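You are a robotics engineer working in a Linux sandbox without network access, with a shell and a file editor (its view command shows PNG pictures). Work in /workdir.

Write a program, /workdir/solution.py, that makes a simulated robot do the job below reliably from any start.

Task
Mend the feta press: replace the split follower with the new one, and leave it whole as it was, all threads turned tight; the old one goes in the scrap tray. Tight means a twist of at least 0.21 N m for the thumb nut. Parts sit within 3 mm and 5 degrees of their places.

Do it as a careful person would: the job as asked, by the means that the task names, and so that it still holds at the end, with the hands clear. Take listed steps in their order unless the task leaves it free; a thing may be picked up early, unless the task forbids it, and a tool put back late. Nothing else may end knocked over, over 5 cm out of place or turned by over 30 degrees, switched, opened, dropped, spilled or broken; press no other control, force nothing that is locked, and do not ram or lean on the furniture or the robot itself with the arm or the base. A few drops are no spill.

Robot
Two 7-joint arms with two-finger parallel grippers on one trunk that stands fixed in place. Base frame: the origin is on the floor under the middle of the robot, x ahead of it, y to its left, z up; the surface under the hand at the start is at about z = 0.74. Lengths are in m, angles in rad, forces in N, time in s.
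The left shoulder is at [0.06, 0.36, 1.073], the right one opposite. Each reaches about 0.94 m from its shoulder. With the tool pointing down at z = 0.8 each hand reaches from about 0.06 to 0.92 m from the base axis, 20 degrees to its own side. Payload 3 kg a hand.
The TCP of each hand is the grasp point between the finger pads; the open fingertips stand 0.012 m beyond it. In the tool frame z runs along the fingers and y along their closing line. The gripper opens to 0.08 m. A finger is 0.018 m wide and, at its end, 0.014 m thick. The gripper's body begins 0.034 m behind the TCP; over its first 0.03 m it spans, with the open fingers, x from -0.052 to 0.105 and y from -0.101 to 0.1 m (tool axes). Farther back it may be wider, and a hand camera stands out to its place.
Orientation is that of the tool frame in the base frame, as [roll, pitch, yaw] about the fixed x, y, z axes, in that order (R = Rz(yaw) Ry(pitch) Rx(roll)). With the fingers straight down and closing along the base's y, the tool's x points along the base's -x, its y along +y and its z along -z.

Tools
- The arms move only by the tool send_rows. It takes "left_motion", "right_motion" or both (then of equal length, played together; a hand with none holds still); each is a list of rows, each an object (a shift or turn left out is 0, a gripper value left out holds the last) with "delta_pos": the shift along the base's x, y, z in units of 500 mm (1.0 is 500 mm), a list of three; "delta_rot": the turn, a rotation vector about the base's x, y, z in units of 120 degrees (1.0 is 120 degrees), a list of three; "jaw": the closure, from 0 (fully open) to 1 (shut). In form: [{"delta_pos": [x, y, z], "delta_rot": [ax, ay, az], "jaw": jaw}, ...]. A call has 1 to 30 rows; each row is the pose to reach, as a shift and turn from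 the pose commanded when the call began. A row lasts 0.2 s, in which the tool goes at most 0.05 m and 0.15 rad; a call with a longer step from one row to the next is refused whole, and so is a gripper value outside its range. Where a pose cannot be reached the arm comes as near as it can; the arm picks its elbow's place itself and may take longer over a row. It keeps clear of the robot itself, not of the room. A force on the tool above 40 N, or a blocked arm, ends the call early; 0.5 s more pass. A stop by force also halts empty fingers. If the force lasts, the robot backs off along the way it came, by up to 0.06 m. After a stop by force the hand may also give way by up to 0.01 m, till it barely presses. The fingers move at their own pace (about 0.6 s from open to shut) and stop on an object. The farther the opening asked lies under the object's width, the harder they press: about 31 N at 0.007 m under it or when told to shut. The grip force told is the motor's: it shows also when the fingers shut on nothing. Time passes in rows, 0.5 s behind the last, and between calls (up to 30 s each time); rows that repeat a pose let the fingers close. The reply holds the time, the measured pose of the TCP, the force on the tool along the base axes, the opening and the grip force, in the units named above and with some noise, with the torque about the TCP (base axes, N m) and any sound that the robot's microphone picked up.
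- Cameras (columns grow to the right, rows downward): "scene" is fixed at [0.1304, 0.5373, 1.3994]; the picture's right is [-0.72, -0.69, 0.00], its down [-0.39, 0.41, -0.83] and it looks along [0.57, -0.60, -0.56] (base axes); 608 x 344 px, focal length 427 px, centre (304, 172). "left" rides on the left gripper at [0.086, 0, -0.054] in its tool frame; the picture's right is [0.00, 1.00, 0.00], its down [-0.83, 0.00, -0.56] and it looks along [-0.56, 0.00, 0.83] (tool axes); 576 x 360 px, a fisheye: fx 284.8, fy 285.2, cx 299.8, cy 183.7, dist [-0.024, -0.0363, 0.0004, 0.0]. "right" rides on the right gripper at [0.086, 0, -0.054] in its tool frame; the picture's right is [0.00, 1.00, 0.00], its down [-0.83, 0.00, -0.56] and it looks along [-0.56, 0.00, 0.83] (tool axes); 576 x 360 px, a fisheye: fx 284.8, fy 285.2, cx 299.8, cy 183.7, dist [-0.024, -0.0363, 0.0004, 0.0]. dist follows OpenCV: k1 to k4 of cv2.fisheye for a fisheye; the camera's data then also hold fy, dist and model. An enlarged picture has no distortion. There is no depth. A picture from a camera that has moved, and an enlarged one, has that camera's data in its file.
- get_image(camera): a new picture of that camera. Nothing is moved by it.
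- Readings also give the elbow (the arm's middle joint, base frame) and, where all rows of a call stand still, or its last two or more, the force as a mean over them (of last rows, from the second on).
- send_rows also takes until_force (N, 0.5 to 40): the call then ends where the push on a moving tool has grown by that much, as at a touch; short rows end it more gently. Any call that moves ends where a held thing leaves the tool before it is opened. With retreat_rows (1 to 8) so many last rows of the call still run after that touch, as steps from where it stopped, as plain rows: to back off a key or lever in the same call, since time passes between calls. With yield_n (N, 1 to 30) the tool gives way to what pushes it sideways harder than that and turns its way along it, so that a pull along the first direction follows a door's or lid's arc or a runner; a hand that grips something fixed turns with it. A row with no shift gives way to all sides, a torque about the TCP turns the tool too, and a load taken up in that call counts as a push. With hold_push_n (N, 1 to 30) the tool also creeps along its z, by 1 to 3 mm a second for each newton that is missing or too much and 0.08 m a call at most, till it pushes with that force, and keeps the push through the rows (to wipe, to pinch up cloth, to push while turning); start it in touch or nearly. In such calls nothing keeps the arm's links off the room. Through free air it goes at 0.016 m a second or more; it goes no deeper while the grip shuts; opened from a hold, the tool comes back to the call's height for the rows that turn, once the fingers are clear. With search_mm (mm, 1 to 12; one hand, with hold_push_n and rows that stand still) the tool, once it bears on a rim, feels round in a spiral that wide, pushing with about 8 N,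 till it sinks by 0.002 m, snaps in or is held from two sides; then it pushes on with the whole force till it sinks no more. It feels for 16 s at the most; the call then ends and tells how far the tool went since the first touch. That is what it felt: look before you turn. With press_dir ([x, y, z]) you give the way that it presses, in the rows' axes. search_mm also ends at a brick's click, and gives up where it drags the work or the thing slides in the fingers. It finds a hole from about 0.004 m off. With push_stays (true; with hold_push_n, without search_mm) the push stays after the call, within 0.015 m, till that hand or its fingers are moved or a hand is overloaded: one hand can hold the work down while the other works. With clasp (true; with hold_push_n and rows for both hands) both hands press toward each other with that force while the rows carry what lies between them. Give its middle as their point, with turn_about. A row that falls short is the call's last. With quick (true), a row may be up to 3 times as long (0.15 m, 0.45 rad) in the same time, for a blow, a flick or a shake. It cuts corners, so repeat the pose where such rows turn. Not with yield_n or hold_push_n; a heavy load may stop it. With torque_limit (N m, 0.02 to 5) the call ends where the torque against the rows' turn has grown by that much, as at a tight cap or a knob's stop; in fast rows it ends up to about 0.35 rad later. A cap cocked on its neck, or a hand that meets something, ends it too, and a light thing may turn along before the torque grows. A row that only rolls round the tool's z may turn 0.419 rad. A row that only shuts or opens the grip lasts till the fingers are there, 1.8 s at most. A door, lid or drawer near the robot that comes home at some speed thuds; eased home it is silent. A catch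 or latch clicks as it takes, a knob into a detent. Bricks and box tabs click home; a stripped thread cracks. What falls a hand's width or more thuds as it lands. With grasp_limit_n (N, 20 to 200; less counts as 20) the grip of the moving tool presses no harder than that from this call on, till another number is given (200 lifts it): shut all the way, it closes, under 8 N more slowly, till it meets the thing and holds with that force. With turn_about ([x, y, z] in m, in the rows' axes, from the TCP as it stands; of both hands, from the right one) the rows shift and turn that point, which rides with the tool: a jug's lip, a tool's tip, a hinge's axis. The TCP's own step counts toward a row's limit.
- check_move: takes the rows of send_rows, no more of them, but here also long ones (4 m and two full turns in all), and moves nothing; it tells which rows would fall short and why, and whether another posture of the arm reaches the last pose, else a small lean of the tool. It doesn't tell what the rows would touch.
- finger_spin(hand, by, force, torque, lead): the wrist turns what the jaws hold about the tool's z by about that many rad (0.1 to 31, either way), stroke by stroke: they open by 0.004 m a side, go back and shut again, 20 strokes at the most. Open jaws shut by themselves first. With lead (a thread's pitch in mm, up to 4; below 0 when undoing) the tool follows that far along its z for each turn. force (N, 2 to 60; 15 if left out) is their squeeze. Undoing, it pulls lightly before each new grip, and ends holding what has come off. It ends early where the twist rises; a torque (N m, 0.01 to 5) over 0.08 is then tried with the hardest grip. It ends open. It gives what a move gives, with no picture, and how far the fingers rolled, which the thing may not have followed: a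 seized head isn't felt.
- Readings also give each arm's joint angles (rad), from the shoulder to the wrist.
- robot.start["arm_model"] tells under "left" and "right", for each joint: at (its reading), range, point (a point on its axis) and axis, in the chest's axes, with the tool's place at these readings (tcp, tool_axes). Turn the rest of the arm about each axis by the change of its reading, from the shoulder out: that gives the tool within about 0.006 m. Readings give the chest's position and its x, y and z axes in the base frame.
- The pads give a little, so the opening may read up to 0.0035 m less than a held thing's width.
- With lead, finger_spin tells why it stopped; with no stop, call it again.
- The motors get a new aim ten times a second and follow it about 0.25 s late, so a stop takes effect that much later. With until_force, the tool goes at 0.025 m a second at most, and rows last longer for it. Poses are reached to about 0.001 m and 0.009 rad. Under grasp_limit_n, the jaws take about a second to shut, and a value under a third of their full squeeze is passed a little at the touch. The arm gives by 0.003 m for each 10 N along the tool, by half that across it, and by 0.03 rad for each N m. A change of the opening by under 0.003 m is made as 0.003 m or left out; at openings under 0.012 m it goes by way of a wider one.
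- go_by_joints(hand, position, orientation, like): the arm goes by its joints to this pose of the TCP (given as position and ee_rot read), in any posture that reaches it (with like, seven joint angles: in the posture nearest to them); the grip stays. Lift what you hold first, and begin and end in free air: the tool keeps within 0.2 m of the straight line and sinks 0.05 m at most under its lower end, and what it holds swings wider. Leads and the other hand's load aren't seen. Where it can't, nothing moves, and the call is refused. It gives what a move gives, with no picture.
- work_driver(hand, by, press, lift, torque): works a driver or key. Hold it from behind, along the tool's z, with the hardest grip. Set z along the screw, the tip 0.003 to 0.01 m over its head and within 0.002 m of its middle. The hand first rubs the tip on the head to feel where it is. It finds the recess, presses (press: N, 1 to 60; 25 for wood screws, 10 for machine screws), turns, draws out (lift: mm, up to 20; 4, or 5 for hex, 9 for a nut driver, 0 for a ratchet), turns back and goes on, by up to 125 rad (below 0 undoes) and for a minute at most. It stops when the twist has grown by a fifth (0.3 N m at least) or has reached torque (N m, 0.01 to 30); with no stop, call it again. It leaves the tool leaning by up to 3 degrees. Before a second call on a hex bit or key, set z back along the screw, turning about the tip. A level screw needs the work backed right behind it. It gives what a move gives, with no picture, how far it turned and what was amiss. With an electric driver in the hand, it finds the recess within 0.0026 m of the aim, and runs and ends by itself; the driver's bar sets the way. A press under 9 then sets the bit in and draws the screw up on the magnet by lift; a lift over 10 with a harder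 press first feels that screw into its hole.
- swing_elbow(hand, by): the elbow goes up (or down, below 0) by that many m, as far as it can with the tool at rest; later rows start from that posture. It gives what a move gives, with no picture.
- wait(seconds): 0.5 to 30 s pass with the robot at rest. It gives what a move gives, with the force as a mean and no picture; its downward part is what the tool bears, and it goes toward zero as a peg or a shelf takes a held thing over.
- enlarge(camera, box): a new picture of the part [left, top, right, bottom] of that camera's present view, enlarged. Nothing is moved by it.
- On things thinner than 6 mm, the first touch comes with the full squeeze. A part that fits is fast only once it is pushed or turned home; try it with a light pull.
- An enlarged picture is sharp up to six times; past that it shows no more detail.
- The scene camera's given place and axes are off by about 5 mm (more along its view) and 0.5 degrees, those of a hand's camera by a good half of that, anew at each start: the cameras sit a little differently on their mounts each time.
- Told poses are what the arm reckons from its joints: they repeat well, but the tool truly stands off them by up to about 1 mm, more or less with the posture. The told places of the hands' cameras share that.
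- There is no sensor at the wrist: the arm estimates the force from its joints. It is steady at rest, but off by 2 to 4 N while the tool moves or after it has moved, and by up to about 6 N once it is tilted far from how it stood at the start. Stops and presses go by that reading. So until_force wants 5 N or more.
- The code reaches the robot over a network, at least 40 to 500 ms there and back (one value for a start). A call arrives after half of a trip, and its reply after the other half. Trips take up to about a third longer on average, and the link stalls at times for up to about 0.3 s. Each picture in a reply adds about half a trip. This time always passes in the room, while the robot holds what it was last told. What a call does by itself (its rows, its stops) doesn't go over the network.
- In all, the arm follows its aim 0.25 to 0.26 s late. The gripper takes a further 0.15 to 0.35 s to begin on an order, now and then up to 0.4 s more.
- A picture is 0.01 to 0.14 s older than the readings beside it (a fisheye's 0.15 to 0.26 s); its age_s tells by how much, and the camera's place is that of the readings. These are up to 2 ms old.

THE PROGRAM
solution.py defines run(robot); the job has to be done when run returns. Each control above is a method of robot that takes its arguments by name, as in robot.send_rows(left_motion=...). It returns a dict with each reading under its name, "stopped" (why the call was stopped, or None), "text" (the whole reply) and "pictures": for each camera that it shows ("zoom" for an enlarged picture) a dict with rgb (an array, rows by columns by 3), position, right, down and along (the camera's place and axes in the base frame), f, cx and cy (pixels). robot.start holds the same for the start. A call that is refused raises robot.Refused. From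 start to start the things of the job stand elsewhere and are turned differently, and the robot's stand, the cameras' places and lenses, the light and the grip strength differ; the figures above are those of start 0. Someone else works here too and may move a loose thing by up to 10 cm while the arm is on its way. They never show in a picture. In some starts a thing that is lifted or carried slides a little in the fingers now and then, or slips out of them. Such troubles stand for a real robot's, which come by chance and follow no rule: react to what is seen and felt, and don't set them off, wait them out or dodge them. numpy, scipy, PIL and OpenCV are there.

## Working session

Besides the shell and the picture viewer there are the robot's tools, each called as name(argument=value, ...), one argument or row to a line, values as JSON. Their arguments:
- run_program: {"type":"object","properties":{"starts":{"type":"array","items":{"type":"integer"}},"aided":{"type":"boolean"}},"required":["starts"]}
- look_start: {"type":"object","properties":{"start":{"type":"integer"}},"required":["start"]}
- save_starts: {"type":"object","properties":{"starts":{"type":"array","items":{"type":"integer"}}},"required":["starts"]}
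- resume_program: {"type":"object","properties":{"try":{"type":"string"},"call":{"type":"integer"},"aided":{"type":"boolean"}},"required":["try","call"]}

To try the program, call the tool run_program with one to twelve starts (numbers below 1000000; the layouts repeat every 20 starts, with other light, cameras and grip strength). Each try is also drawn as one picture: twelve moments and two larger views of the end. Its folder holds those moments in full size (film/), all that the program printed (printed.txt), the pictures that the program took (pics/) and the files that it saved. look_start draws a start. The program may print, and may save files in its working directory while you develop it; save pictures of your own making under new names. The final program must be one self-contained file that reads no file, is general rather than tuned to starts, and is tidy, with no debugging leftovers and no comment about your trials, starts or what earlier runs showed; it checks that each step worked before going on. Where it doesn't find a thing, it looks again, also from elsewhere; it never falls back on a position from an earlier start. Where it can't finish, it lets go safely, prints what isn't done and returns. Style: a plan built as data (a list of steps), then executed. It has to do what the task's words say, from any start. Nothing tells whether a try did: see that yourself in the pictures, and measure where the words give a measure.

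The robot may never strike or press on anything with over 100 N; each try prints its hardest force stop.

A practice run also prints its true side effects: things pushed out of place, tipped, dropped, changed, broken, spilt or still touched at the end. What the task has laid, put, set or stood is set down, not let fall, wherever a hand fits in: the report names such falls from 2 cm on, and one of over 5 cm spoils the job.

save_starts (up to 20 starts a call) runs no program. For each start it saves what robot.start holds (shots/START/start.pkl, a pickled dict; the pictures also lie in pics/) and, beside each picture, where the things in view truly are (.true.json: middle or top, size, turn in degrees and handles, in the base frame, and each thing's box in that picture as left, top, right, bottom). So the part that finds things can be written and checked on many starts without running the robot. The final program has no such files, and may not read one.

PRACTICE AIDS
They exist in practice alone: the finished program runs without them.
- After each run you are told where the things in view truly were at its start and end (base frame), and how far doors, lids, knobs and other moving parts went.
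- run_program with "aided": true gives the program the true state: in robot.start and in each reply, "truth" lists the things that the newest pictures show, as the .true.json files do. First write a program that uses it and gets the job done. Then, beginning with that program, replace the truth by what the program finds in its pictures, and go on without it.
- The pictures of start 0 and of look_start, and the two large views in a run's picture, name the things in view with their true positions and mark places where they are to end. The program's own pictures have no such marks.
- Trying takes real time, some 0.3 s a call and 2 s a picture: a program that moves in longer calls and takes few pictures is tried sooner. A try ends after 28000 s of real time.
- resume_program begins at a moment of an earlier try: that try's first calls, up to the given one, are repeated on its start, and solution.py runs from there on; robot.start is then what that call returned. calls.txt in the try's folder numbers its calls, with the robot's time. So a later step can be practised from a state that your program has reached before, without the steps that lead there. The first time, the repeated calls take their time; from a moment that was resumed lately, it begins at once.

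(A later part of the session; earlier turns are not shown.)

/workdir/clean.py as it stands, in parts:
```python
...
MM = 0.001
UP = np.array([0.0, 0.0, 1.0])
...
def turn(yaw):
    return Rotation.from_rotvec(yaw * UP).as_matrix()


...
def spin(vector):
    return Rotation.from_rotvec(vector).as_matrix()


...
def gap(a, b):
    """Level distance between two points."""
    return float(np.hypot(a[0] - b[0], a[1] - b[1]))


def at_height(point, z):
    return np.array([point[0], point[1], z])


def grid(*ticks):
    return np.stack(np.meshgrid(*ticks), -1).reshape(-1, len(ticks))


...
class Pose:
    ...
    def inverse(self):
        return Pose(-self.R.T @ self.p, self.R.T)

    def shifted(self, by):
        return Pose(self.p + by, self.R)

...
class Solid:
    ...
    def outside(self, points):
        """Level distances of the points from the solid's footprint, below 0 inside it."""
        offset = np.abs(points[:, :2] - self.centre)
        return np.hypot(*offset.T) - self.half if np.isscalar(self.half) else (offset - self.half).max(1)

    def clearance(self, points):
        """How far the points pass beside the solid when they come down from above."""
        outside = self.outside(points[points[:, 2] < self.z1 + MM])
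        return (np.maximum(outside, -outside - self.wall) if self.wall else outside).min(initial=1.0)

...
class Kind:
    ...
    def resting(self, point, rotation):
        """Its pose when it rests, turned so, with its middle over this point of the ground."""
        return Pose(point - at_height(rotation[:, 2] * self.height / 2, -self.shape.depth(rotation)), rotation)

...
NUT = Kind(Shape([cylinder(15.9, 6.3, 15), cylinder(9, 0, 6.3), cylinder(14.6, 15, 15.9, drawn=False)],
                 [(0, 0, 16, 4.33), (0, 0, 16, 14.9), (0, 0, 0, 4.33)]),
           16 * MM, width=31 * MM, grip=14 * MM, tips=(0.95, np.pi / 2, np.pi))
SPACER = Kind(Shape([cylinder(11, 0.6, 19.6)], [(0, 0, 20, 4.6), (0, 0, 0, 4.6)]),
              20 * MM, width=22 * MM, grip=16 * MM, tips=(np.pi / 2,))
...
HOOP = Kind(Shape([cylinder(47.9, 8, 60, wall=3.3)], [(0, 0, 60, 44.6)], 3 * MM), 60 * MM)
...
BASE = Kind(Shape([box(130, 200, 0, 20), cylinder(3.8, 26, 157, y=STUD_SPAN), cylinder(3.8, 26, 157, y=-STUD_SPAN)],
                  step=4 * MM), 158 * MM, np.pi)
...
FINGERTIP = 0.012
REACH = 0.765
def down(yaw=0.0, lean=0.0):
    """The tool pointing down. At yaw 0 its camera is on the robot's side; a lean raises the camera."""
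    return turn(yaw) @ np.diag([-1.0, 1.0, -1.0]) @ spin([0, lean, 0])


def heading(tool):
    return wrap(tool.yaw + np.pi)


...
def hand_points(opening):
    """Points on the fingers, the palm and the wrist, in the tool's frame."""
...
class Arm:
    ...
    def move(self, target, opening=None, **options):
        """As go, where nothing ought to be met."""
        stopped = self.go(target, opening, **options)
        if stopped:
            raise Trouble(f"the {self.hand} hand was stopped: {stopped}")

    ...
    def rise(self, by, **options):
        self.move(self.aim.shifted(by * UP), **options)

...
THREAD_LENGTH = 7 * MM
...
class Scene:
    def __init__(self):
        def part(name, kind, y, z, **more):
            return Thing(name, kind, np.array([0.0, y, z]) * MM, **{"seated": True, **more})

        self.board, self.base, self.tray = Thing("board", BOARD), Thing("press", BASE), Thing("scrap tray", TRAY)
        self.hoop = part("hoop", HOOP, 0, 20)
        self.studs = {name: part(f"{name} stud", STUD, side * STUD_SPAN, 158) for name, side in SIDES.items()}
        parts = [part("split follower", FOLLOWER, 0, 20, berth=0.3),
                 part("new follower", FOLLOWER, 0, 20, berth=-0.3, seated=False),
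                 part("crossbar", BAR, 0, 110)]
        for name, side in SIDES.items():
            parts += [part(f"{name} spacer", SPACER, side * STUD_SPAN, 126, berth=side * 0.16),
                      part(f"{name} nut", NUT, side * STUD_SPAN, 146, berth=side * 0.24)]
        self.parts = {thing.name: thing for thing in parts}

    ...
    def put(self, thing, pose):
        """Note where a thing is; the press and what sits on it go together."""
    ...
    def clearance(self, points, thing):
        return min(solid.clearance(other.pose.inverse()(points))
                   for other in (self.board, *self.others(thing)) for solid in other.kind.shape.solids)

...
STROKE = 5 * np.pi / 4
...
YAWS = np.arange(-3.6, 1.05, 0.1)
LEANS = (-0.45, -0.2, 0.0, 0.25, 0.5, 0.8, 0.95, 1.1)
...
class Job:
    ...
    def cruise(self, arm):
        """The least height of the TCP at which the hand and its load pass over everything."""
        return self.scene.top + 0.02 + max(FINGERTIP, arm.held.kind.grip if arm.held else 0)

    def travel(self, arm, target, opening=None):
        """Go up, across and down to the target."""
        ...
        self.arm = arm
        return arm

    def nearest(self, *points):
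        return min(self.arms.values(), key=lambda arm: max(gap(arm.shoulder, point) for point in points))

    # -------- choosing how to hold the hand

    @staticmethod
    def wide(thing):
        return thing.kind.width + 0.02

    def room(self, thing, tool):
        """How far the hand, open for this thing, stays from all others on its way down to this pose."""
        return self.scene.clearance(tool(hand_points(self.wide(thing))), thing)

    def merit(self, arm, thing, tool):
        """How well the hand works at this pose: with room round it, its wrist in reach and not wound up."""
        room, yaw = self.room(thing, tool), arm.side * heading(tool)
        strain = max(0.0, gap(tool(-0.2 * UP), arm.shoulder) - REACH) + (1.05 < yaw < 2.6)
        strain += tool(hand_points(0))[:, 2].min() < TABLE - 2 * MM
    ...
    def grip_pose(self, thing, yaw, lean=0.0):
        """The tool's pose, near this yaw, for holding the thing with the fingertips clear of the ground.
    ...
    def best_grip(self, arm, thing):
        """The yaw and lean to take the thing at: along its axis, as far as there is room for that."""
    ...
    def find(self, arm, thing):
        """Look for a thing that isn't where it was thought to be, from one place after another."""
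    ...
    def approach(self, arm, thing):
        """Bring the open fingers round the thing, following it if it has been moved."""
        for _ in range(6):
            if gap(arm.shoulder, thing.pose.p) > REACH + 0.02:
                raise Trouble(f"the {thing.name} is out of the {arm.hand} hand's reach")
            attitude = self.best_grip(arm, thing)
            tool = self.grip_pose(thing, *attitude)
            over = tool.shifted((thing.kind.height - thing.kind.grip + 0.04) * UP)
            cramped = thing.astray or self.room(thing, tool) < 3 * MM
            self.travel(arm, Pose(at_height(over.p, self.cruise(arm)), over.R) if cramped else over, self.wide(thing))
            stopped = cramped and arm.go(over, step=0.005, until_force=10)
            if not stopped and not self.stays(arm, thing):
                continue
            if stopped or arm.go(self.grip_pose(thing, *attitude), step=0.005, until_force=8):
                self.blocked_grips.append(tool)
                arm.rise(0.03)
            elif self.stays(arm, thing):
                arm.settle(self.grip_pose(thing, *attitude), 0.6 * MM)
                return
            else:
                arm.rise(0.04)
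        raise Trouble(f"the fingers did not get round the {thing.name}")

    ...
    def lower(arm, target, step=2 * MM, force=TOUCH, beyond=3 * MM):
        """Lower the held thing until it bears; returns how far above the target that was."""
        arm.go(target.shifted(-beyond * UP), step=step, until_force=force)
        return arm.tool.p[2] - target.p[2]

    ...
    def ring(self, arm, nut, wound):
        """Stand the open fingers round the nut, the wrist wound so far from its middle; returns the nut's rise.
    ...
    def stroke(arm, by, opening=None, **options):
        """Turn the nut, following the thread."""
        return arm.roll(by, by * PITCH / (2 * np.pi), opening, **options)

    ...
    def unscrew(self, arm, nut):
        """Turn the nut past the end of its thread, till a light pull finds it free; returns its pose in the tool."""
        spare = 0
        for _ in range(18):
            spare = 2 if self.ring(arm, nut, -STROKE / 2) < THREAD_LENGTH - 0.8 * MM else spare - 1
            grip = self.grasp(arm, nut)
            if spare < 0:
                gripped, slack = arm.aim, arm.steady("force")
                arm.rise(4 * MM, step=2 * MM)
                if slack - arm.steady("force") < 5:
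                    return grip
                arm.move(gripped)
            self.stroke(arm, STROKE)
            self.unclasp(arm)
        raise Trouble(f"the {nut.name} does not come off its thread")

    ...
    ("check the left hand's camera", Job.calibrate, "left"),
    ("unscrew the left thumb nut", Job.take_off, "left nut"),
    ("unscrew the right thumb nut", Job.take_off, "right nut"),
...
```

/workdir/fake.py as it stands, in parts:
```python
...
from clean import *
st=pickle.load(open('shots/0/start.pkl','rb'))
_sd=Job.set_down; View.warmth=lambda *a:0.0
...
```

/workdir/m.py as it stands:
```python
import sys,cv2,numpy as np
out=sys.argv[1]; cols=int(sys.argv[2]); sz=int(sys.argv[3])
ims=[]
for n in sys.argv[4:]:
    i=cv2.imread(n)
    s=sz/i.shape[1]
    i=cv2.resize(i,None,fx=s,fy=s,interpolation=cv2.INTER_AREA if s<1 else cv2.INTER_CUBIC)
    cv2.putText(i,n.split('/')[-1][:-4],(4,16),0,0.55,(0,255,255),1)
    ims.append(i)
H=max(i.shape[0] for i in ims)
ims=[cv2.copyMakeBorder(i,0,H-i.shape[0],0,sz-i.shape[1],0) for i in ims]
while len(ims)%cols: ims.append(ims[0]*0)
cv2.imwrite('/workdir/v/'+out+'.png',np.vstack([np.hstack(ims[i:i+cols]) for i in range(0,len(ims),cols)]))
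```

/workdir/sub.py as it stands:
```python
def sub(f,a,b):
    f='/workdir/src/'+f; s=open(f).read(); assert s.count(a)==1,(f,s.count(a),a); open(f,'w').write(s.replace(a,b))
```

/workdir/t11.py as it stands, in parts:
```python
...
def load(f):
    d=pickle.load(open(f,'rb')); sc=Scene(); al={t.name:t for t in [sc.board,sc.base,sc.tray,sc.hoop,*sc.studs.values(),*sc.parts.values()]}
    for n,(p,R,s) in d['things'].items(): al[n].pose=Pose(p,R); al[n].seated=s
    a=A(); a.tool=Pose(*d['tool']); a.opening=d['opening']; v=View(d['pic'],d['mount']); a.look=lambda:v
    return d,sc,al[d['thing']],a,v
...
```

View /workdir/runs/014_start41/film.png

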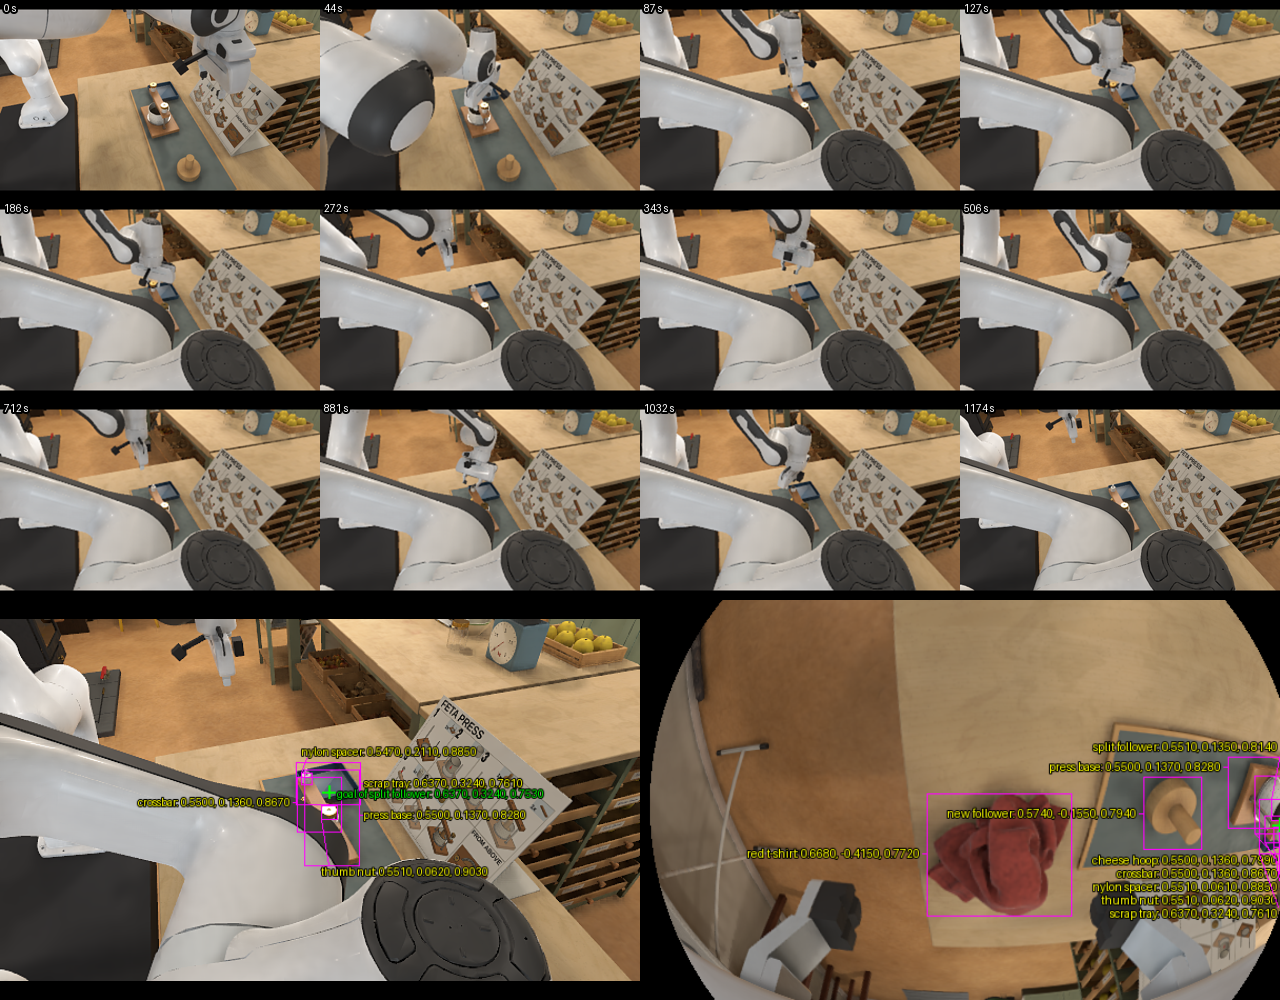

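```bash
cd /workdir; ls runs/014_start41/*.jpg | tail -42 | xargs -n1 basename | tr '\n' ' '; python3 m.py a 3 460 runs/014_start41/043*.jpg runs/014_start41/044*.jpg runs/014_start41/045*.jpg $(ls runs/014_start41/*.jpg | tail -3); grep -E "STOP|GAUGE" runs/014_start41/log.txt | tail -75 | cut -c1-110 | awk 'NR%2==0'
```

```text
034_l_left_nut.jpg 035_l_left_nut.jpg 036_l_left_nut.jpg 037_l_left_nut.jpg 038_l_left_nut.jpg 039_l_left_nut.jpg 040_l_left_nut.jpg 041_l_left_nut.jpg 042_l_left_nut_X.jpg 043_l_seek_left_nut.jpg 044_l_left_nut.jpg 045_l_left_nut.jpg 046_l_left_nut_X.jpg 047_l_seek_left_nut.jpg 048_l_left_nut.jpg 049_l_left_nut.jpg 050_l_left_nut_X.jpg 051_l_seek_left_nut.jpg 052_l_left_nut.jpg 053_l_left_nut.jpg 054_l_left_nut_X.jpg 055_l_seek_left_nut.jpg 056_l_left_nut.jpg 057_l_left_nut.jpg 058_l_left_nut.jpg 059_l_left_nut_X.jpg 060_l_seek_left_nut.jpg 061_l_left_nut.jpg 062_l_left_nut.jpg 063_l_left_nut_X.jpg 064_l_seek_left_nut.jpg 065_l_left_nut.jpg 066_l_left_nut.jpg 067_l_left_nut_X.jpg 068_l_seek_left_nut.jpg 069_l_left_nut.jpg 070_l_left_nut.jpg 071_l_left_nut_X.jpg 072_l_seek_left_nut.jpg 073_l_left_nut.jpg 074_l_left_nut.jpg 075_l_left_nut.jpg  247.3  GAUGE 042_l_left_nut FAIL 0.15/0.07 w0.02 [544.9, 204.1, 900.5] d [-3.1, -6.2, -1.5] yaw 1.1 tilt 0.7 
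 274.7  GAUGE 045_l_left_nut OK 0.69/0.49 w0.28 [560.0, 255.8, 765.1] d [6.3, -5.2, 16.1] yaw 130.7 tilt 89.8 
 296.8   #141 l n22  [550.3, 265.7, 883.2] y-2.41 e [0.0, 0.0, 0.0] F [0.0, -0.3, 6.0] Tz 0.04 w51.0 j7 -2.46 
 322.7   #150 l n22  [551.1, 265.6, 884.6] y0.74 e [0.0, 0.0, 0.0] F [1.7, 0.0, 2.1] Tz -0.09 w51.0 j7 0.73 ST
 346.9   #158 l n22  [550.8, 265.8, 883.1] y-2.41 e [0.0, 0.0, 0.0] F [1.2, 0.0, 2.9] Tz -0.1 w51.0 j7 -2.53 S
 359.1  GAUGE 048_l_left_nut OK 0.72/0.52 w0.27 [559.4, 255.7, 765.1] d [3.3, -2.1, 16.1] yaw 130.6 tilt 89.8 
 383.5   #170 l n22  [551.0, 266.8, 880.1] y0.73 e [0.0, 0.0, 0.0] F [2.2, 1.6, 4.3] Tz -0.1 w51.0 j7 0.48 STO
 406.0   #178 l n22  [549.7, 266.2, 882.3] y-0.83 e [0.0, 0.0, 0.0] F [0.5, 2.3, 1.7] Tz -0.15 w51.0 j7 -1.67 
 432.1   #187 l n22  [551.2, 266.1, 882.5] y-2.41 e [0.0, 0.0, 0.0] F [0.5, -0.2, 2.7] Tz -0.09 w51.0 j7 -2.54
 456.3  GAUGE 050_l_left_nut FAIL 0.13/0.07 w0.03 [544.3, 212.7, 898.5] d [-3.8, 2.4, -3.5] yaw 1.1 tilt 1.2  
 482.5  GAUGE 053_l_left_nut OK 0.70/0.52 w0.28 [559.8, 255.9, 765.1] d [5.8, -6.0, 16.1] yaw 130.4 tilt 89.8 
 505.7   #208 l n22  [550.8, 266.0, 855.4] y-0.83 e [0.0, 0.0, 0.0] F [0.5, -1.7, 3.7] Tz -0.04 w51.0 j7 -0.42
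 531.0   #217 l n9  [551.1, 266.5, 843.4] y0.75 e [0.0, 0.0, 0.0] F [3.0, -0.9, 3.1] Tz 0.02 w51.0 j7 1.46 STO
 560.3   #227 l n22  [551.0, 266.6, 882.9] y-2.41 e [0.0, 0.0, 0.0] F [0.6, -1.3, 2.8] Tz -0.12 w51.0 j7 -2.53
 573.0  GAUGE 056_l_left_nut OK 0.72/0.53 w0.28 [559.4, 255.8, 765.0] d [3.9, -3.0, 16.0] yaw 130.3 tilt 89.9 
 609.1   #239 l n22  [550.2, 265.9, 880.9] y0.74 e [0.0, 0.0, 0.0] F [1.7, 1.6, 1.6] Tz -0.13 w51.0 j7 0.49 ST
 632.5   #247 l n22  [551.0, 266.1, 855.0] y-0.83 e [0.0, 0.0, 0.0] F [0.8, -0.7, 5.9] Tz 0.0 w51.0 j7 -0.41 S
 649.5   #254 l n10  [549.8, 266.7, 788.4] y-0.83 e [0.0, 0.0, 0.0] F [-0.2, 2.7, 3.5] Tz -0.08 w51.0 j7 -2.20
 680.5   #264 l n22  [550.4, 266.9, 882.9] y-2.41 e [0.0, 0.0, 0.0] F [2.9, 0.4, 2.9] Tz -0.17 w51.0 j7 -2.52 
 693.0  GAUGE 061_l_left_nut OK 0.72/0.52 w0.28 [559.4, 255.6, 765.0] d [3.9, -2.9, 16.0] yaw 130.1 tilt 89.9 
 731.0   #277 l n9  [552.5, 267.3, 844.5] y-2.38 e [0.0, 0.0, 0.0] F [3.9, 5.0, 4.8] Tz 0.06 w51.0 j7 -1.62 ST
 761.5   #286 l n22  [550.2, 266.1, 855.1] y-0.83 e [0.0, 0.0, 0.0] F [0.8, 0.7, 3.5] Tz -0.02 w51.0 j7 -0.41 
 786.9   #294 l n22  [549.7, 265.6, 882.7] y-0.82 e [0.0, 0.0, 0.0] F [0.3, 2.4, 2.2] Tz -0.09 w51.0 j7 -1.64 
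 809.0  GAUGE 063_l_left_nut FAIL 0.20/0.13 w0.04 [538.8, 212.1, 902.7] d [-9.3, 1.8, 0.7] yaw 1.1 tilt 0.3  
 837.0  GAUGE 066_l_left_nut OK 0.70/0.53 w0.27 [559.9, 255.7, 765.1] d [5.9, -5.9, 16.1] yaw 130.2 tilt 89.9 
 863.7   #316 l n22  [551.2, 266.7, 881.0] y-2.41 e [0.0, 0.0, 0.0] F [1.1, 0.7, 2.2] Tz -0.09 w51.0 j7 -2.52 
 895.4   #325 l n22  [550.0, 265.3, 854.8] y-0.83 e [0.0, 0.0, 0.0] F [0.3, -0.7, 6.5] Tz -0.06 w51.0 j7 -0.40
 921.0   #333 l n22  [549.4, 266.2, 882.4] y-0.83 e [0.0, 0.0, 0.0] F [0.4, 2.5, 3.6] Tz -0.18 w51.0 j7 -1.68 
 931.3  GAUGE 069_l_left_nut OK 0.72/0.53 w0.27 [559.4, 255.6, 765.1] d [3.2, -5.5, 16.1] yaw 130.5 tilt 89.8 
 969.6   #346 l n9  [551.4, 265.9, 843.7] y0.74 e [0.0, 0.0, 0.0] F [-1.0, -0.1, 3.2] Tz -0.07 w51.0 j7 1.42 S
 998.8   #355 l n22  [551.4, 266.1, 882.5] y-2.41 e [0.0, 0.0, 0.0] F [1.5, 2.2, 3.4] Tz -0.04 w51.0 j7 -2.56 
1030.9   #364 l n22  [550.4, 265.8, 854.8] y-0.83 e [0.0, 0.0, 0.0] F [0.5, -0.6, 5.9] Tz -0.01 w51.0 j7 -0.43
1050.7  GAUGE 071_l_left_nut FAIL 0.17/0.07 w0.02 [542.8, 204.1, 901.7] d [-5.3, -6.2, -0.3] yaw 1.1 tilt 0.7 
1077.9  GAUGE 074_l_left_nut OK 0.71/0.51 w0.28 [559.6, 255.8, 765.1] d [5.5, -5.5, 16.1] yaw 131.1 tilt 89.8 
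1104.8   #385 l n22  [549.3, 265.6, 883.3] y-0.84 e [0.0, 0.0, 0.0] F [1.1, -2.0, 3.5] Tz 0.09 w51.0 j7 -1.71 
1132.7   #394 l n22  [551.6, 266.1, 882.3] y-2.40 e [0.0, 0.0, 0.0] F [1.8, 1.5, 2.8] Tz -0.12 w51.0 j7 -2.58 
1165.2  GAUGE 075_l_left_nut OK 0.75/0.44 w0.28 [560.3, 255.7, 765.6] d [0.7, -0.1, 0.4] yaw 132.9 tilt 89.0  
```

View /workdir/v/a.png

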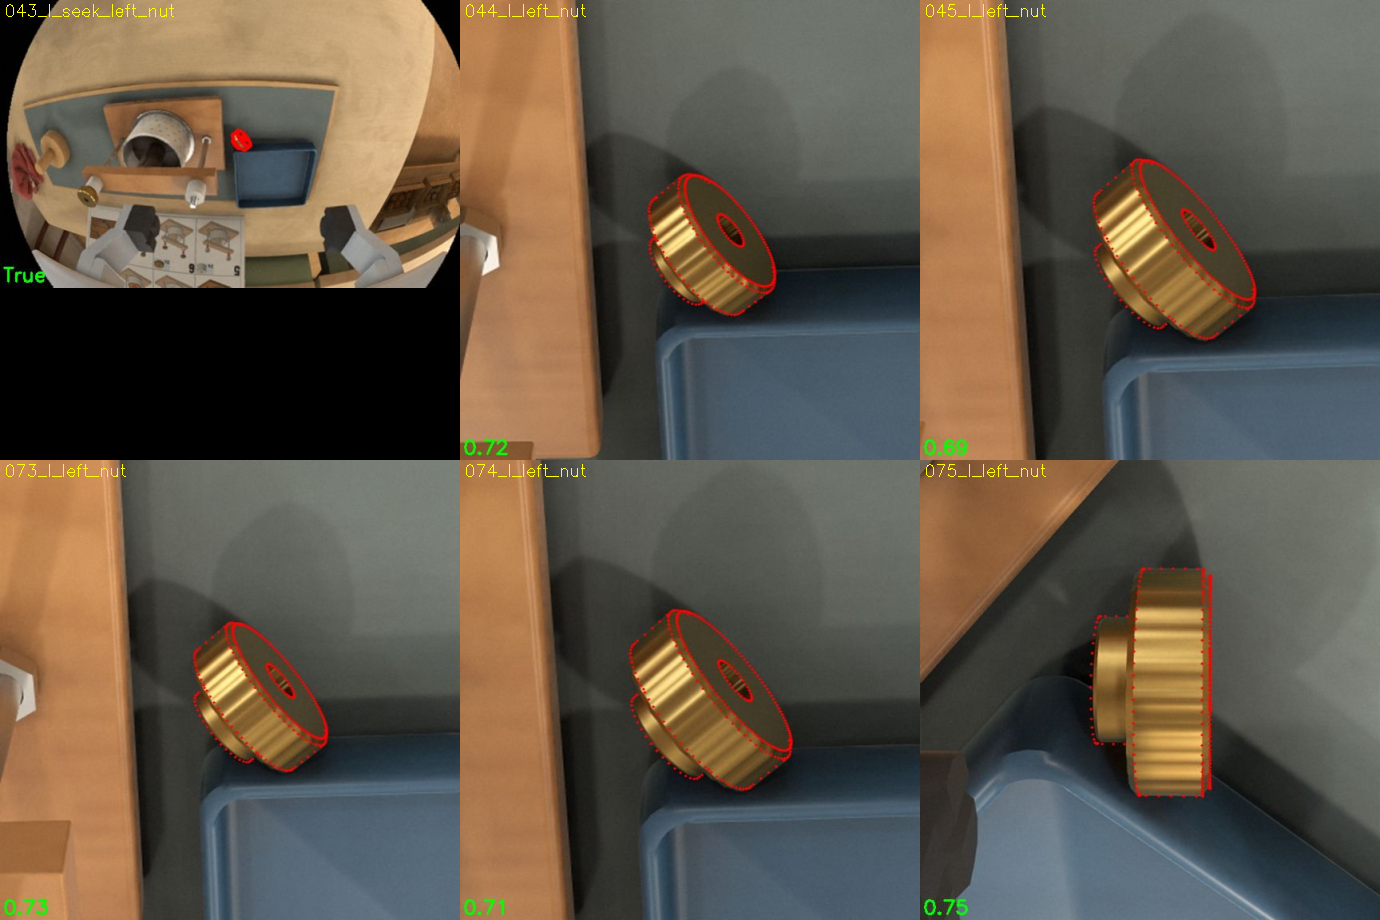

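```bash
cd /workdir; cat > /tmp/p2.py <<'E'
from sub import sub
sub('g_job.py','''    def room(self, thing, tool):
        """How far the hand, open for this thing, stays from all others on its way down to this pose."""
        return self.scene.clearance(tool(hand_points(self.wide(thing))), thing)

    def merit(self, arm, thing, tool):
        """How well the hand works at this pose: with room round it, its wrist in reach and not wound up."""
        room, yaw = self.room(thing, tool), arm.side * heading(tool)
''','''    def room(self, thing, tool, shut=False):
        """How far the hand, shut or open for this thing, stays from all others on its way down to this pose."""
        return self.scene.clearance(tool(hand_points(0.0 if shut else self.wide(thing))), thing)

    def merit(self, arm, thing, tool, shut=False):
        """How well the hand works at this pose: with room round it, its wrist in reach and not wound up."""
        room, yaw = self.room(thing, tool, shut), arm.side * heading(tool)
''')
sub('g_job.py','''            over = tool.shifted((thing.kind.height - thing.kind.grip + 0.04) * UP)
            cramped = thing.astray or self.room(thing, tool) < 3 * MM
''','''            room, failures = self.room(thing, tool), sum(gap(tool.p, other.p) < 0.02 for other in self.blocked_grips)
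            if thing.kind in (NUT, SPACER) and not thing.seated and (room < 0 or failures > 1) and attempt % 3 < 2:
                self.rake(arm, thing)
                continue
            over = tool.shifted((thing.kind.height - thing.kind.grip + 0.04) * UP)
            cramped = thing.astray or room < 3 * MM
''')
sub('g_job.py','''        for _ in range(6):
            if gap(arm.shoulder, thing.pose.p) > REACH + 0.02:''','''        for count in range(6):
            if gap(arm.shoulder, thing.pose.p) > REACH + 0.02:''')
sub('g_job.py',"attempt % 3 < 2","count % 3 < 2")
sub('g_job.py','''    @staticmethod
    def grasp(arm, thing):''','''    def rake(self, arm, thing):
        """Draw a small thing that the fingers cannot get round toward open ground, under their shut tips."""
        middle, floor = thing.middle, self.scene.floor(thing.middle, thing)
        foot, top = at_height(middle, floor + 3 * MM), at_height(middle, 2 * middle[2] - floor)

        def openness(way):
            rooms = [self.scene.clearance(foot + [share * way], thing) for share in (0.4, 0.8, 1.2, 2.0)]
            return min(rooms) + 0.3 * rooms[-1]

        def merit(tool):
            return min(self.merit(arm, thing, pose, True) for pose in (tool, tool.shifted(way))) + 0.05 * tool.tilt

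        way = max((turn(angle) @ [0.03, 0, 0] for angle in np.arange(16) * np.pi / 8), key=openness)
        tool = max((Pose(top - down(yaw, lean) @ [-9 * MM * np.sign(lean), 0, FINGERTIP], down(yaw, lean))
                    for yaw, lean in grid(arm.side * YAWS, LEANS)), key=merit)
        self.travel(arm, Pose(at_height(tool.p, self.cruise(arm)), tool.R), 0.0)
        arm.go(tool.shifted(8 * MM * UP), step=0.005, until_force=10)
        if self.lower(arm, tool, beyond=8 * MM) < 6 * MM:
            arm.go(arm.aim.shifted(-1.5 * MM * UP))
            arm.go(arm.aim.shifted(way), step=3 * MM, until_force=15)
        arm.rise(0.03, step=0.01)
        thing.astray = True
        self.find(arm, thing)

    @staticmethod
    def grasp(arm, thing):''')
sub('g_job.py','''        spare = 0
        for _ in range(18):
            spare = 2 if self.ring(arm, nut, -STROKE / 2) < THREAD_LENGTH - 0.8 * MM else spare - 1
''','''        spare = 0
        for _ in range(20):
            wound = -STROKE / 2 if spare > 0 else np.clip(-arm.middle_yaw, -1.0, 1.0)
            spare = 2 if self.ring(arm, nut, wound) < THREAD_LENGTH - 0.8 * MM else spare - 1
''')
sub('g_job.py','''                arm.move(gripped)
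            self.stroke(arm, STROKE)
''','''                arm.move(gripped)
                spare = 1
            self.stroke(arm, STROKE / 2 - wound)
''')
E
PYTHONPATH=. python3 /tmp/p2.py; sh build.sh; grep -n "def unscrew" -A20 clean.py; cat > t15.py <<'E'
import pickle,numpy as np
from clean import *
st=pickle.load(open('shots/0/start.pkl','rb'))
class R: start=st
j=Job(R); sc=j.scene
sc.board.pose=Pose(np.array([.59,.069,.74])); sc.tray.pose=Pose(np.array([.632,.324,.749])); sc.put(sc.base,Pose(np.array([.55,0.136,.749]),turn(.02)))
sc.parts['new follower'].pose=Pose(np.array([.574,-.155,.749]))
t=sc.parts['left nut']; t.seated=False; t.astray=True
arm=j.arms['left']; out=[]
class Stop(Exception): pass
def tr(a,target,o=None): out.append(target)
j.travel=tr
def go(target,**k): out.append(target)
arm.go=go; j.lower=lambda *a,**k:0; arm.rise=lambda *a,**k:None; j.find=lambda *a:None
def rake():
    out.clear(); j.rake(arm,t); tool=out[1].shifted(-8*MM*UP); way=out[3].p-arm.aim.p
    return '%5.1f/%3.1f/%3.0f>%4.0f'%(heading(tool),np.pi-tool.tilt,1000*j.room(t,tool,True),np.degrees(np.arctan2(way[1],way[0])))
t.pose=NUT.resting(np.array([.5545,.262,.749]),turn(np.radians(131))@spin([0,np.pi/2,0])); a=j.best_grip(arm,t); print('41:',a,j.room(t,j.grip_pose(t,*a)),rake())
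for x in [-.085,-.055,-.045,-.035,-.025,0,.04,.085]:
    row=[]
    for y in [.02,.05,.065,.08,.09,.12]:
        p=sc.base.pose([x,y,0]); t.pose=Pose(at_height(p,sc.floor(p,t)))
        if min(s.outside(sc.base.pose.inverse()(p[None]))[0] for s in HOOP.shape.solids+BASE.shape.solids[1:])<.015: row.append(' '*23); continue
        a=j.best_grip(arm,t); row.append('%3.0f:'%(1000*j.room(t,j.grip_pose(t,*a)))+rake()+' ')
    print('%6.3f'%x,' '.join(row))
E
python3 t15.py
```

```text
1513 solution.py
1178:    def unscrew(self, arm, nut):
1179-        """Turn the nut past the end of its thread, till a light pull finds it free; returns its pose in the tool."""
1180-        spare = 0
1181-        for _ in range(20):
1182-            wound = -STROKE / 2 if spare > 0 else np.clip(-arm.middle_yaw, -1.0, 1.0)
1183-            spare = 2 if self.ring(arm, nut, wound) < THREAD_LENGTH - 0.8 * MM else spare - 1
1184-            grip = self.grasp(arm, nut)
1185-            if spare < 0:
1186-                gripped, slack = arm.aim, arm.steady("force")
1187-                arm.rise(4 * MM, step=2 * MM)
1188-                if slack - arm.steady("force") < 5:
1189-                    return grip
1190-                arm.move(gripped)
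1191-                spare = 1
1192-            self.stroke(arm, STROKE / 2 - wound)
1193-            self.unclasp(arm)
1194-        raise Trouble(f"the {nut.name} does not come off its thread")
1195-
1196-    def wring(self, arm):
1197-        """Turn the nut on in small steps till it stops and its corners begin to part the fingers.
1198-
41: (-2.426007660272118, np.float64(-0.2)) -0.01016702662883092   2.7/1.1/  3> 158
-0.085   6: -0.1/0.5/ 10> 180    6:  0.0/0.4/ 12> 180    6: -0.4/0.0/  4> 180    8: -0.1/0.0/  9> 180   12: -0.1/0.0/  9> 180   17: -0.4/0.0/ 15>  90 
-0.055                           7:  0.0/0.4/  4> 158    4:  0.0/0.4/  4> 158    5:  0.0/0.4/  4> 180    6:  0.0/0.4/  4> 180    8: -0.9/0.4/  5> 113 
-0.045                          -2:  2.7/1.1/  8> 158    1: -3.0/0.9/ 13> 158    8:  2.9/0.9/ 12> 180   13:  2.9/0.9/ 15> 180    0: -0.6/0.4/  3> 113 
-0.035                                                  -4:  3.1/1.1/ 10> 158    2: -3.1/1.1/ 11> 180    9:  3.0/0.9/  5> 180   -4:  2.7/1.0/  8> 113 
-0.025                                                 -12: -3.1/1.1/  1> 158   -2: -3.1/1.1/  1> 180    0: -3.1/1.1/  1> 180   -6:  2.7/1.0/  1> 113 
 0.000                                                                                                                         -10:  1.0/0.9/ -6> 135 
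 0.040                          -4:  0.7/1.1/  6>   0   -2:  0.0/0.9/  8>   0   -1:  0.1/0.9/  8> -22   -1:  0.2/0.9/ 10> -22   -1: -2.2/0.4/ -2>  67 
 0.085   6: -3.0/0.4/ 10>   0    6: -3.1/0.4/ 12> -22   -0: -2.7/0.0/  4> -22   -1: -3.0/0.0/  9> -22   -0: -3.0/0.0/  9> -45   18: -0.1/0.0/ -2>  90 
```

```bash
cd /workdir && ls && cat build.sh && wc -l src/* && cat dev.py chaos.py
```

```text
aided1.py
aided2.py
build.sh
chaos.py
clean.py
dev.py
exp1.py
fake.py
head1.py
lib.py
m.py
mont.py
mounts.pkl
pics
pl.sh
runs
shots
solution.py
src
src_v1
src_v2
src_v3
start0
sub.py
t1.py
t10.py
t11.py
t12.py
t13.py
t14.py
t15.py
t2.py
t3.py
t4.py
t5.py
t6.py
t7.py
t8.py
t8b.py
t9.py
tab.py
v
vis.py
cd /workdir; cat src/[a-h]_*.py > clean.py; if [ "$1" = clean ]; then cp clean.py solution.py; else cat clean.py dev.py > solution.py; fi; python3 -c "import solution" && python3 -m pyflakes clean.py 2>/dev/null; wc -l solution.py
   76 src/a_head.py
  115 src/b_shapes.py
   46 src/c_models.py
  142 src/d_vision.py
  209 src/e_arm.py
  200 src/f_scene.py
  572 src/g_job.py
   56 src/h_plan.py
 1416 total


# ================= development hooks
import pickle as _pk, time as _tm, traceback as _tb
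_L=None; _N=[0]; _J=[None]; _TR=[None]
def _log(*a):
    global _L
    if _L is None: _L=open('log.txt','w')
    j=_J[0]; t=max(x.reply['time'] for x in j.arms.values()) if j else 0
    print('%6.1f'%t,*a,file=_L,flush=True)
def _r(v,k=1000,d=1): return np.round(np.asarray(v)*k,d).tolist()
def _draw(view,shape,pose,screens,name,text):
    im=view.picture['rgb'][:,:,::-1].copy()
    if pose is not None:
        for u in view.project(shape.outline(pose,view.eye,screens)[0]): cv2.circle(im,tuple(np.clip(u*16,-1e6,1e6).astype(int).tolist()),18,(0,0,255),-1,cv2.LINE_AA,4)
    cv2.putText(im,text,(4,im.shape[0]-8),0,0.8,(0,255,0),2); cv2.imwrite(name+'.jpg',im,[1,80])
class _Rob:
    def __init__(s,r): s.r=r; s.start=r.start; s.Refused=r.Refused; s.n=0
    def __getattr__(s,k):
        def f(**kw):
            s.n+=1; o=getattr(s.r,k)(**kw)
            if o.get('truth'): _TR[0]=o['truth']
            h=[l for l in o['text'].split('\n') if 'heard' in l]
            if h: _log('   HEARD',h)
            return o
        return f
_init=Job.__init__
def _ji(s,robot): _init(s,_Rob(robot)); _J[0]=s
Job.__init__=_ji
_send=Arm.send
def _s(s,steps,opening=None,**kw):
    st=_send(s,steps,opening,**kw); t=s.tool
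    _log('  #%d'%s.robot.n,s.hand[0],'n%d'%len(steps),'' if opening is None else 'o%.0f'%(opening*1000),_r(t.p),'y%.2f'%s.yaw,'e',_r(t.p-s.aim.p),'F',s.read('force').tolist(),'Tz',s.read('wrist_torque')[2],'w%.1f'%(s.opening*1000),'j7 %.2f'%s.read('joint angles')[6],('STOP '+st[:150]) if st else '')
    return st
Arm.send=_s
_ref=View.refine; _last=[]
def _rf(v,shape,pose,freedom,slack,screens=(),axes=np.eye(3)):
    f=_ref(v,shape,pose,freedom,slack,screens,axes); _last.append((v,shape,f,screens)); return f
View.refine=_rf
_lc=Arm.look_closely; _lk=Arm.look; _V=[None]
def _lc2(s,*a): _V[0]=_lc(s,*a); return _V[0]
def _lk2(s): _V[0]=_lk(s); _V.append(_V[0]); return _V[0]
Arm.look_closely=_lc2; Arm.look=_lk2
_NAMES={'nut':'thumb nut','spacer':'nylon spacer','hoop':'cheese hoop','press':'press base','board':'press board'}
def _truth(thing,p):
    if not _TR[0]: return ''
    n=_NAMES.get(thing.name.split()[-1],thing.name); c=[t for t in _TR[0] if t['name']==n and 'centre' in t]
    if not c: return ''
    t=min(c,key=lambda t:gap(t['centre'],p)); return 'TRUE d%s tilt %s'%(_r(p-np.array(t['centre'])),t['tilt'])
def _dump(name,view,arm,thing,sc,**kw):
    _pk.dump(dict(pic=view.picture,mount=arm.mount,tool=(arm.tool.p,arm.tool.R),opening=arm.opening,thing=thing.name,truth=_TR[0],
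        things={t.name:(t.pose.p,t.pose.R,t.seated) for t in [sc.board,sc.base,sc.tray,sc.hoop,*sc.studs.values(),*sc.parts.values()] if t.pose is not None},**kw),open(name+'.pkl','wb'))
_me=Scene.measure
def _m(s,arm,thing,guesses,*a,**k):
    _last.clear(); r=_me(s,arm,thing,guesses,*a,**k); _N[0]+=1; name='%03d_%s_%s'%(_N[0],arm.hand[0],thing.name.replace(' ','_'))
    if not _last:
        _log(' GAUGE',name,'nothing')
        if _V[0] is not None: _draw(_V[0],None,None,(),name+'_X','none')
        return r
    v,sh,f,scr=max(_last,key=lambda x:x[2].score())
    _log(' GAUGE',name,'OK' if r else 'FAIL','%.2f/%.2f w%.2f'%(f.support,f.all_round,v.warmth(sh,f.pose)),_r(f.pose.p),'d',_r(f.pose.p-guesses[0].p),'yaw %.1f tilt %.1f'%(np.degrees(f.pose.yaw),np.degrees(f.pose.tilt)),
         ('grip %s'%_r(arm.tool.inverse()(f.pose.p))) if arm.held is thing else '',_truth(thing,f.pose(thing.kind.height/2*UP)))
    _draw(v,sh,f.pose,scr,name+('' if r else '_X'),'%.2f'%f.support)
    if f.support<0.6: _dump(name,v,arm,thing,s,guess=(guesses[0].p,guesses[0].R))
    return r
Scene.measure=_m
_se=Scene.seek
def _sk(s,arm,thing,centre,*a,**k):
    _N[0]+=1; name='%03d_%s_seek_%s'%(_N[0],arm.hand[0],thing.name.replace(' ','_')); t0=_tm.process_time()
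    r=_se(s,arm,thing,centre,*a,**k); v=_V.pop()
    _log(' SEEK',name,r,_r(thing.pose.p) if r else '','cpu %.1f'%(_tm.process_time()-t0))
    _draw(v,s.shape_of(thing),thing.pose if r else None,(),name,str(r)); _dump(name,v,arm,thing,s,centre=centre)
    return r
Scene.seek=_sk
_ca=Arm.calibrate
def _c(s,*a): r=_ca(s,*a); _log(' MOUNT',s.hand,_r(s.mount),_r(r)); return r
Arm.calibrate=_c
_wr=Job.wring
def _w(s,arm):
    r=_wr(s,arm); g=arm.robot.get_image(camera=arm.hand).get('truth') if r else None
    _log(' WRING %.2f'%r,[(t['centre'],t['yaw']) for t in (g or []) if t['name'] in('thumb nut','press base')])
    if r: print('wring %.2f'%r)
    return r
Job.wring=_w
_sy=Arm.steady
def _y(s,n): r=_sy(s,n); _log('   steady',n,'%.2f'%r); return r
Arm.steady=_y
_at=attempt
def attempt(robot,action,*a):
    _log('STEP',action.__name__,*a[1:])
    def act(*b):
        try: return action(*b)
        except Exception as e: _log('TROUBLE',repr(e)[:300], '' if isinstance(e,Trouble) else _tb.format_exc()); raise
    return _at(robot,act,*a)
_un=Arm.unwind
def _u(s,t): _un(s,t); _log(' UNWIND',_r(s.tool.p),s.read('joint angles').tolist())
Arm.unwind=_u


# ================= staged drops, to practise the recovery
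_LAY={0:(.636,-.04),1:(.55,.136),2:(.689,.029),3:(.651,.048),4:(.623,.015),5:(.58,-.038),6:(.607,.071),7:(.604,-.05),8:(.604,-.053),9:(.62,-.021),10:(.604,-.075),11:(.603,-.047),12:(.604,.161),13:(.575,.132),14:(.61,.01),15:(.579,-.124),16:(.605,-.05),17:(.612,.076),18:(.63,.034),19:(.665,-.078)}
# name: (x, y in the press's frame, height, yaw, lean)
_DROPS={
 0:{'left nut':(-.2,.1,.86,0,1.9),'right nut':(-.1,-.12,.957,0,1.2),'right spacer':(-.2,-.1,.86,.5,1.5),'left spacer':(0.004,.08,.945,0,0)},
 1:{'left nut':(-.004,.079,.945,0,0),'right nut':(-.22,-.1,.87,0,2.2),'right spacer':(0.005,-.075,.945,0,0),'left spacer':(-.1,.05,.957,0,1.0)},
 3:{'left nut':(-.04,.06,.957,0,0),'right nut':(0.0,-.082,.945,0,0),'right spacer':(-.04,-.07,.957,0,0),'left spacer':(-.25,.1,.957,0,1.4)},
 17:{'left nut':(0.006,.075,.945,0,0),'right nut':(-.2,-.1,.86,0,1.5),'right spacer':(-.1,-.12,.957,0,.6),'crossbar':(-.09,0,.957,None,0)},
}
_TODO=[{}]
_ch=Job.check_hold
def _chk(s,arm):
    _ch(s,arm); d=_TODO[0].pop(arm.held.name,None)
    if d:
        x,y,z,yaw,lean=d; p=at_height(s.scene.base.pose([x,y,0]),z); thing=arm.held
        _log('DROP',thing.name,d); yaw=arm.yaw if yaw is None else yaw
        if lean>.9:
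            yaw=arm.side*np.pi/2+yaw*0 if 0 else -arm.side*2.6
            s.travel(arm,Pose(at_height(p,1.0),down(yaw))); arm.go(Pose(at_height(p,1.0),down(yaw,lean))); arm.go(Pose(at_height(p,max(z,.9)),down(yaw,lean)))
        else: s.travel(arm,Pose(p,down(yaw,lean)))
        arm.held=None; arm.fingers(0.06); 
        if lean>.9: arm.go(arm.aim.shifted(0.1*UP)); arm.go(Pose(arm.aim.p,down(yaw))); arm.go(Pose(arm.aim.p,down(0)))
        arm.held=thing; arm.fingers(0)
Job.check_hold=_chk
_run=run
def run(robot):
    T=[t for t in robot.start.get('truth',[]) if t['name']=='press base']
    key=min(_LAY,key=lambda k:gap(_LAY[k],T[0]['centre'])) if T else None
    if key in _DROPS:
        _TODO[0]=_DROPS[key]; del PLAN[8:-1]
    _run(robot)
```

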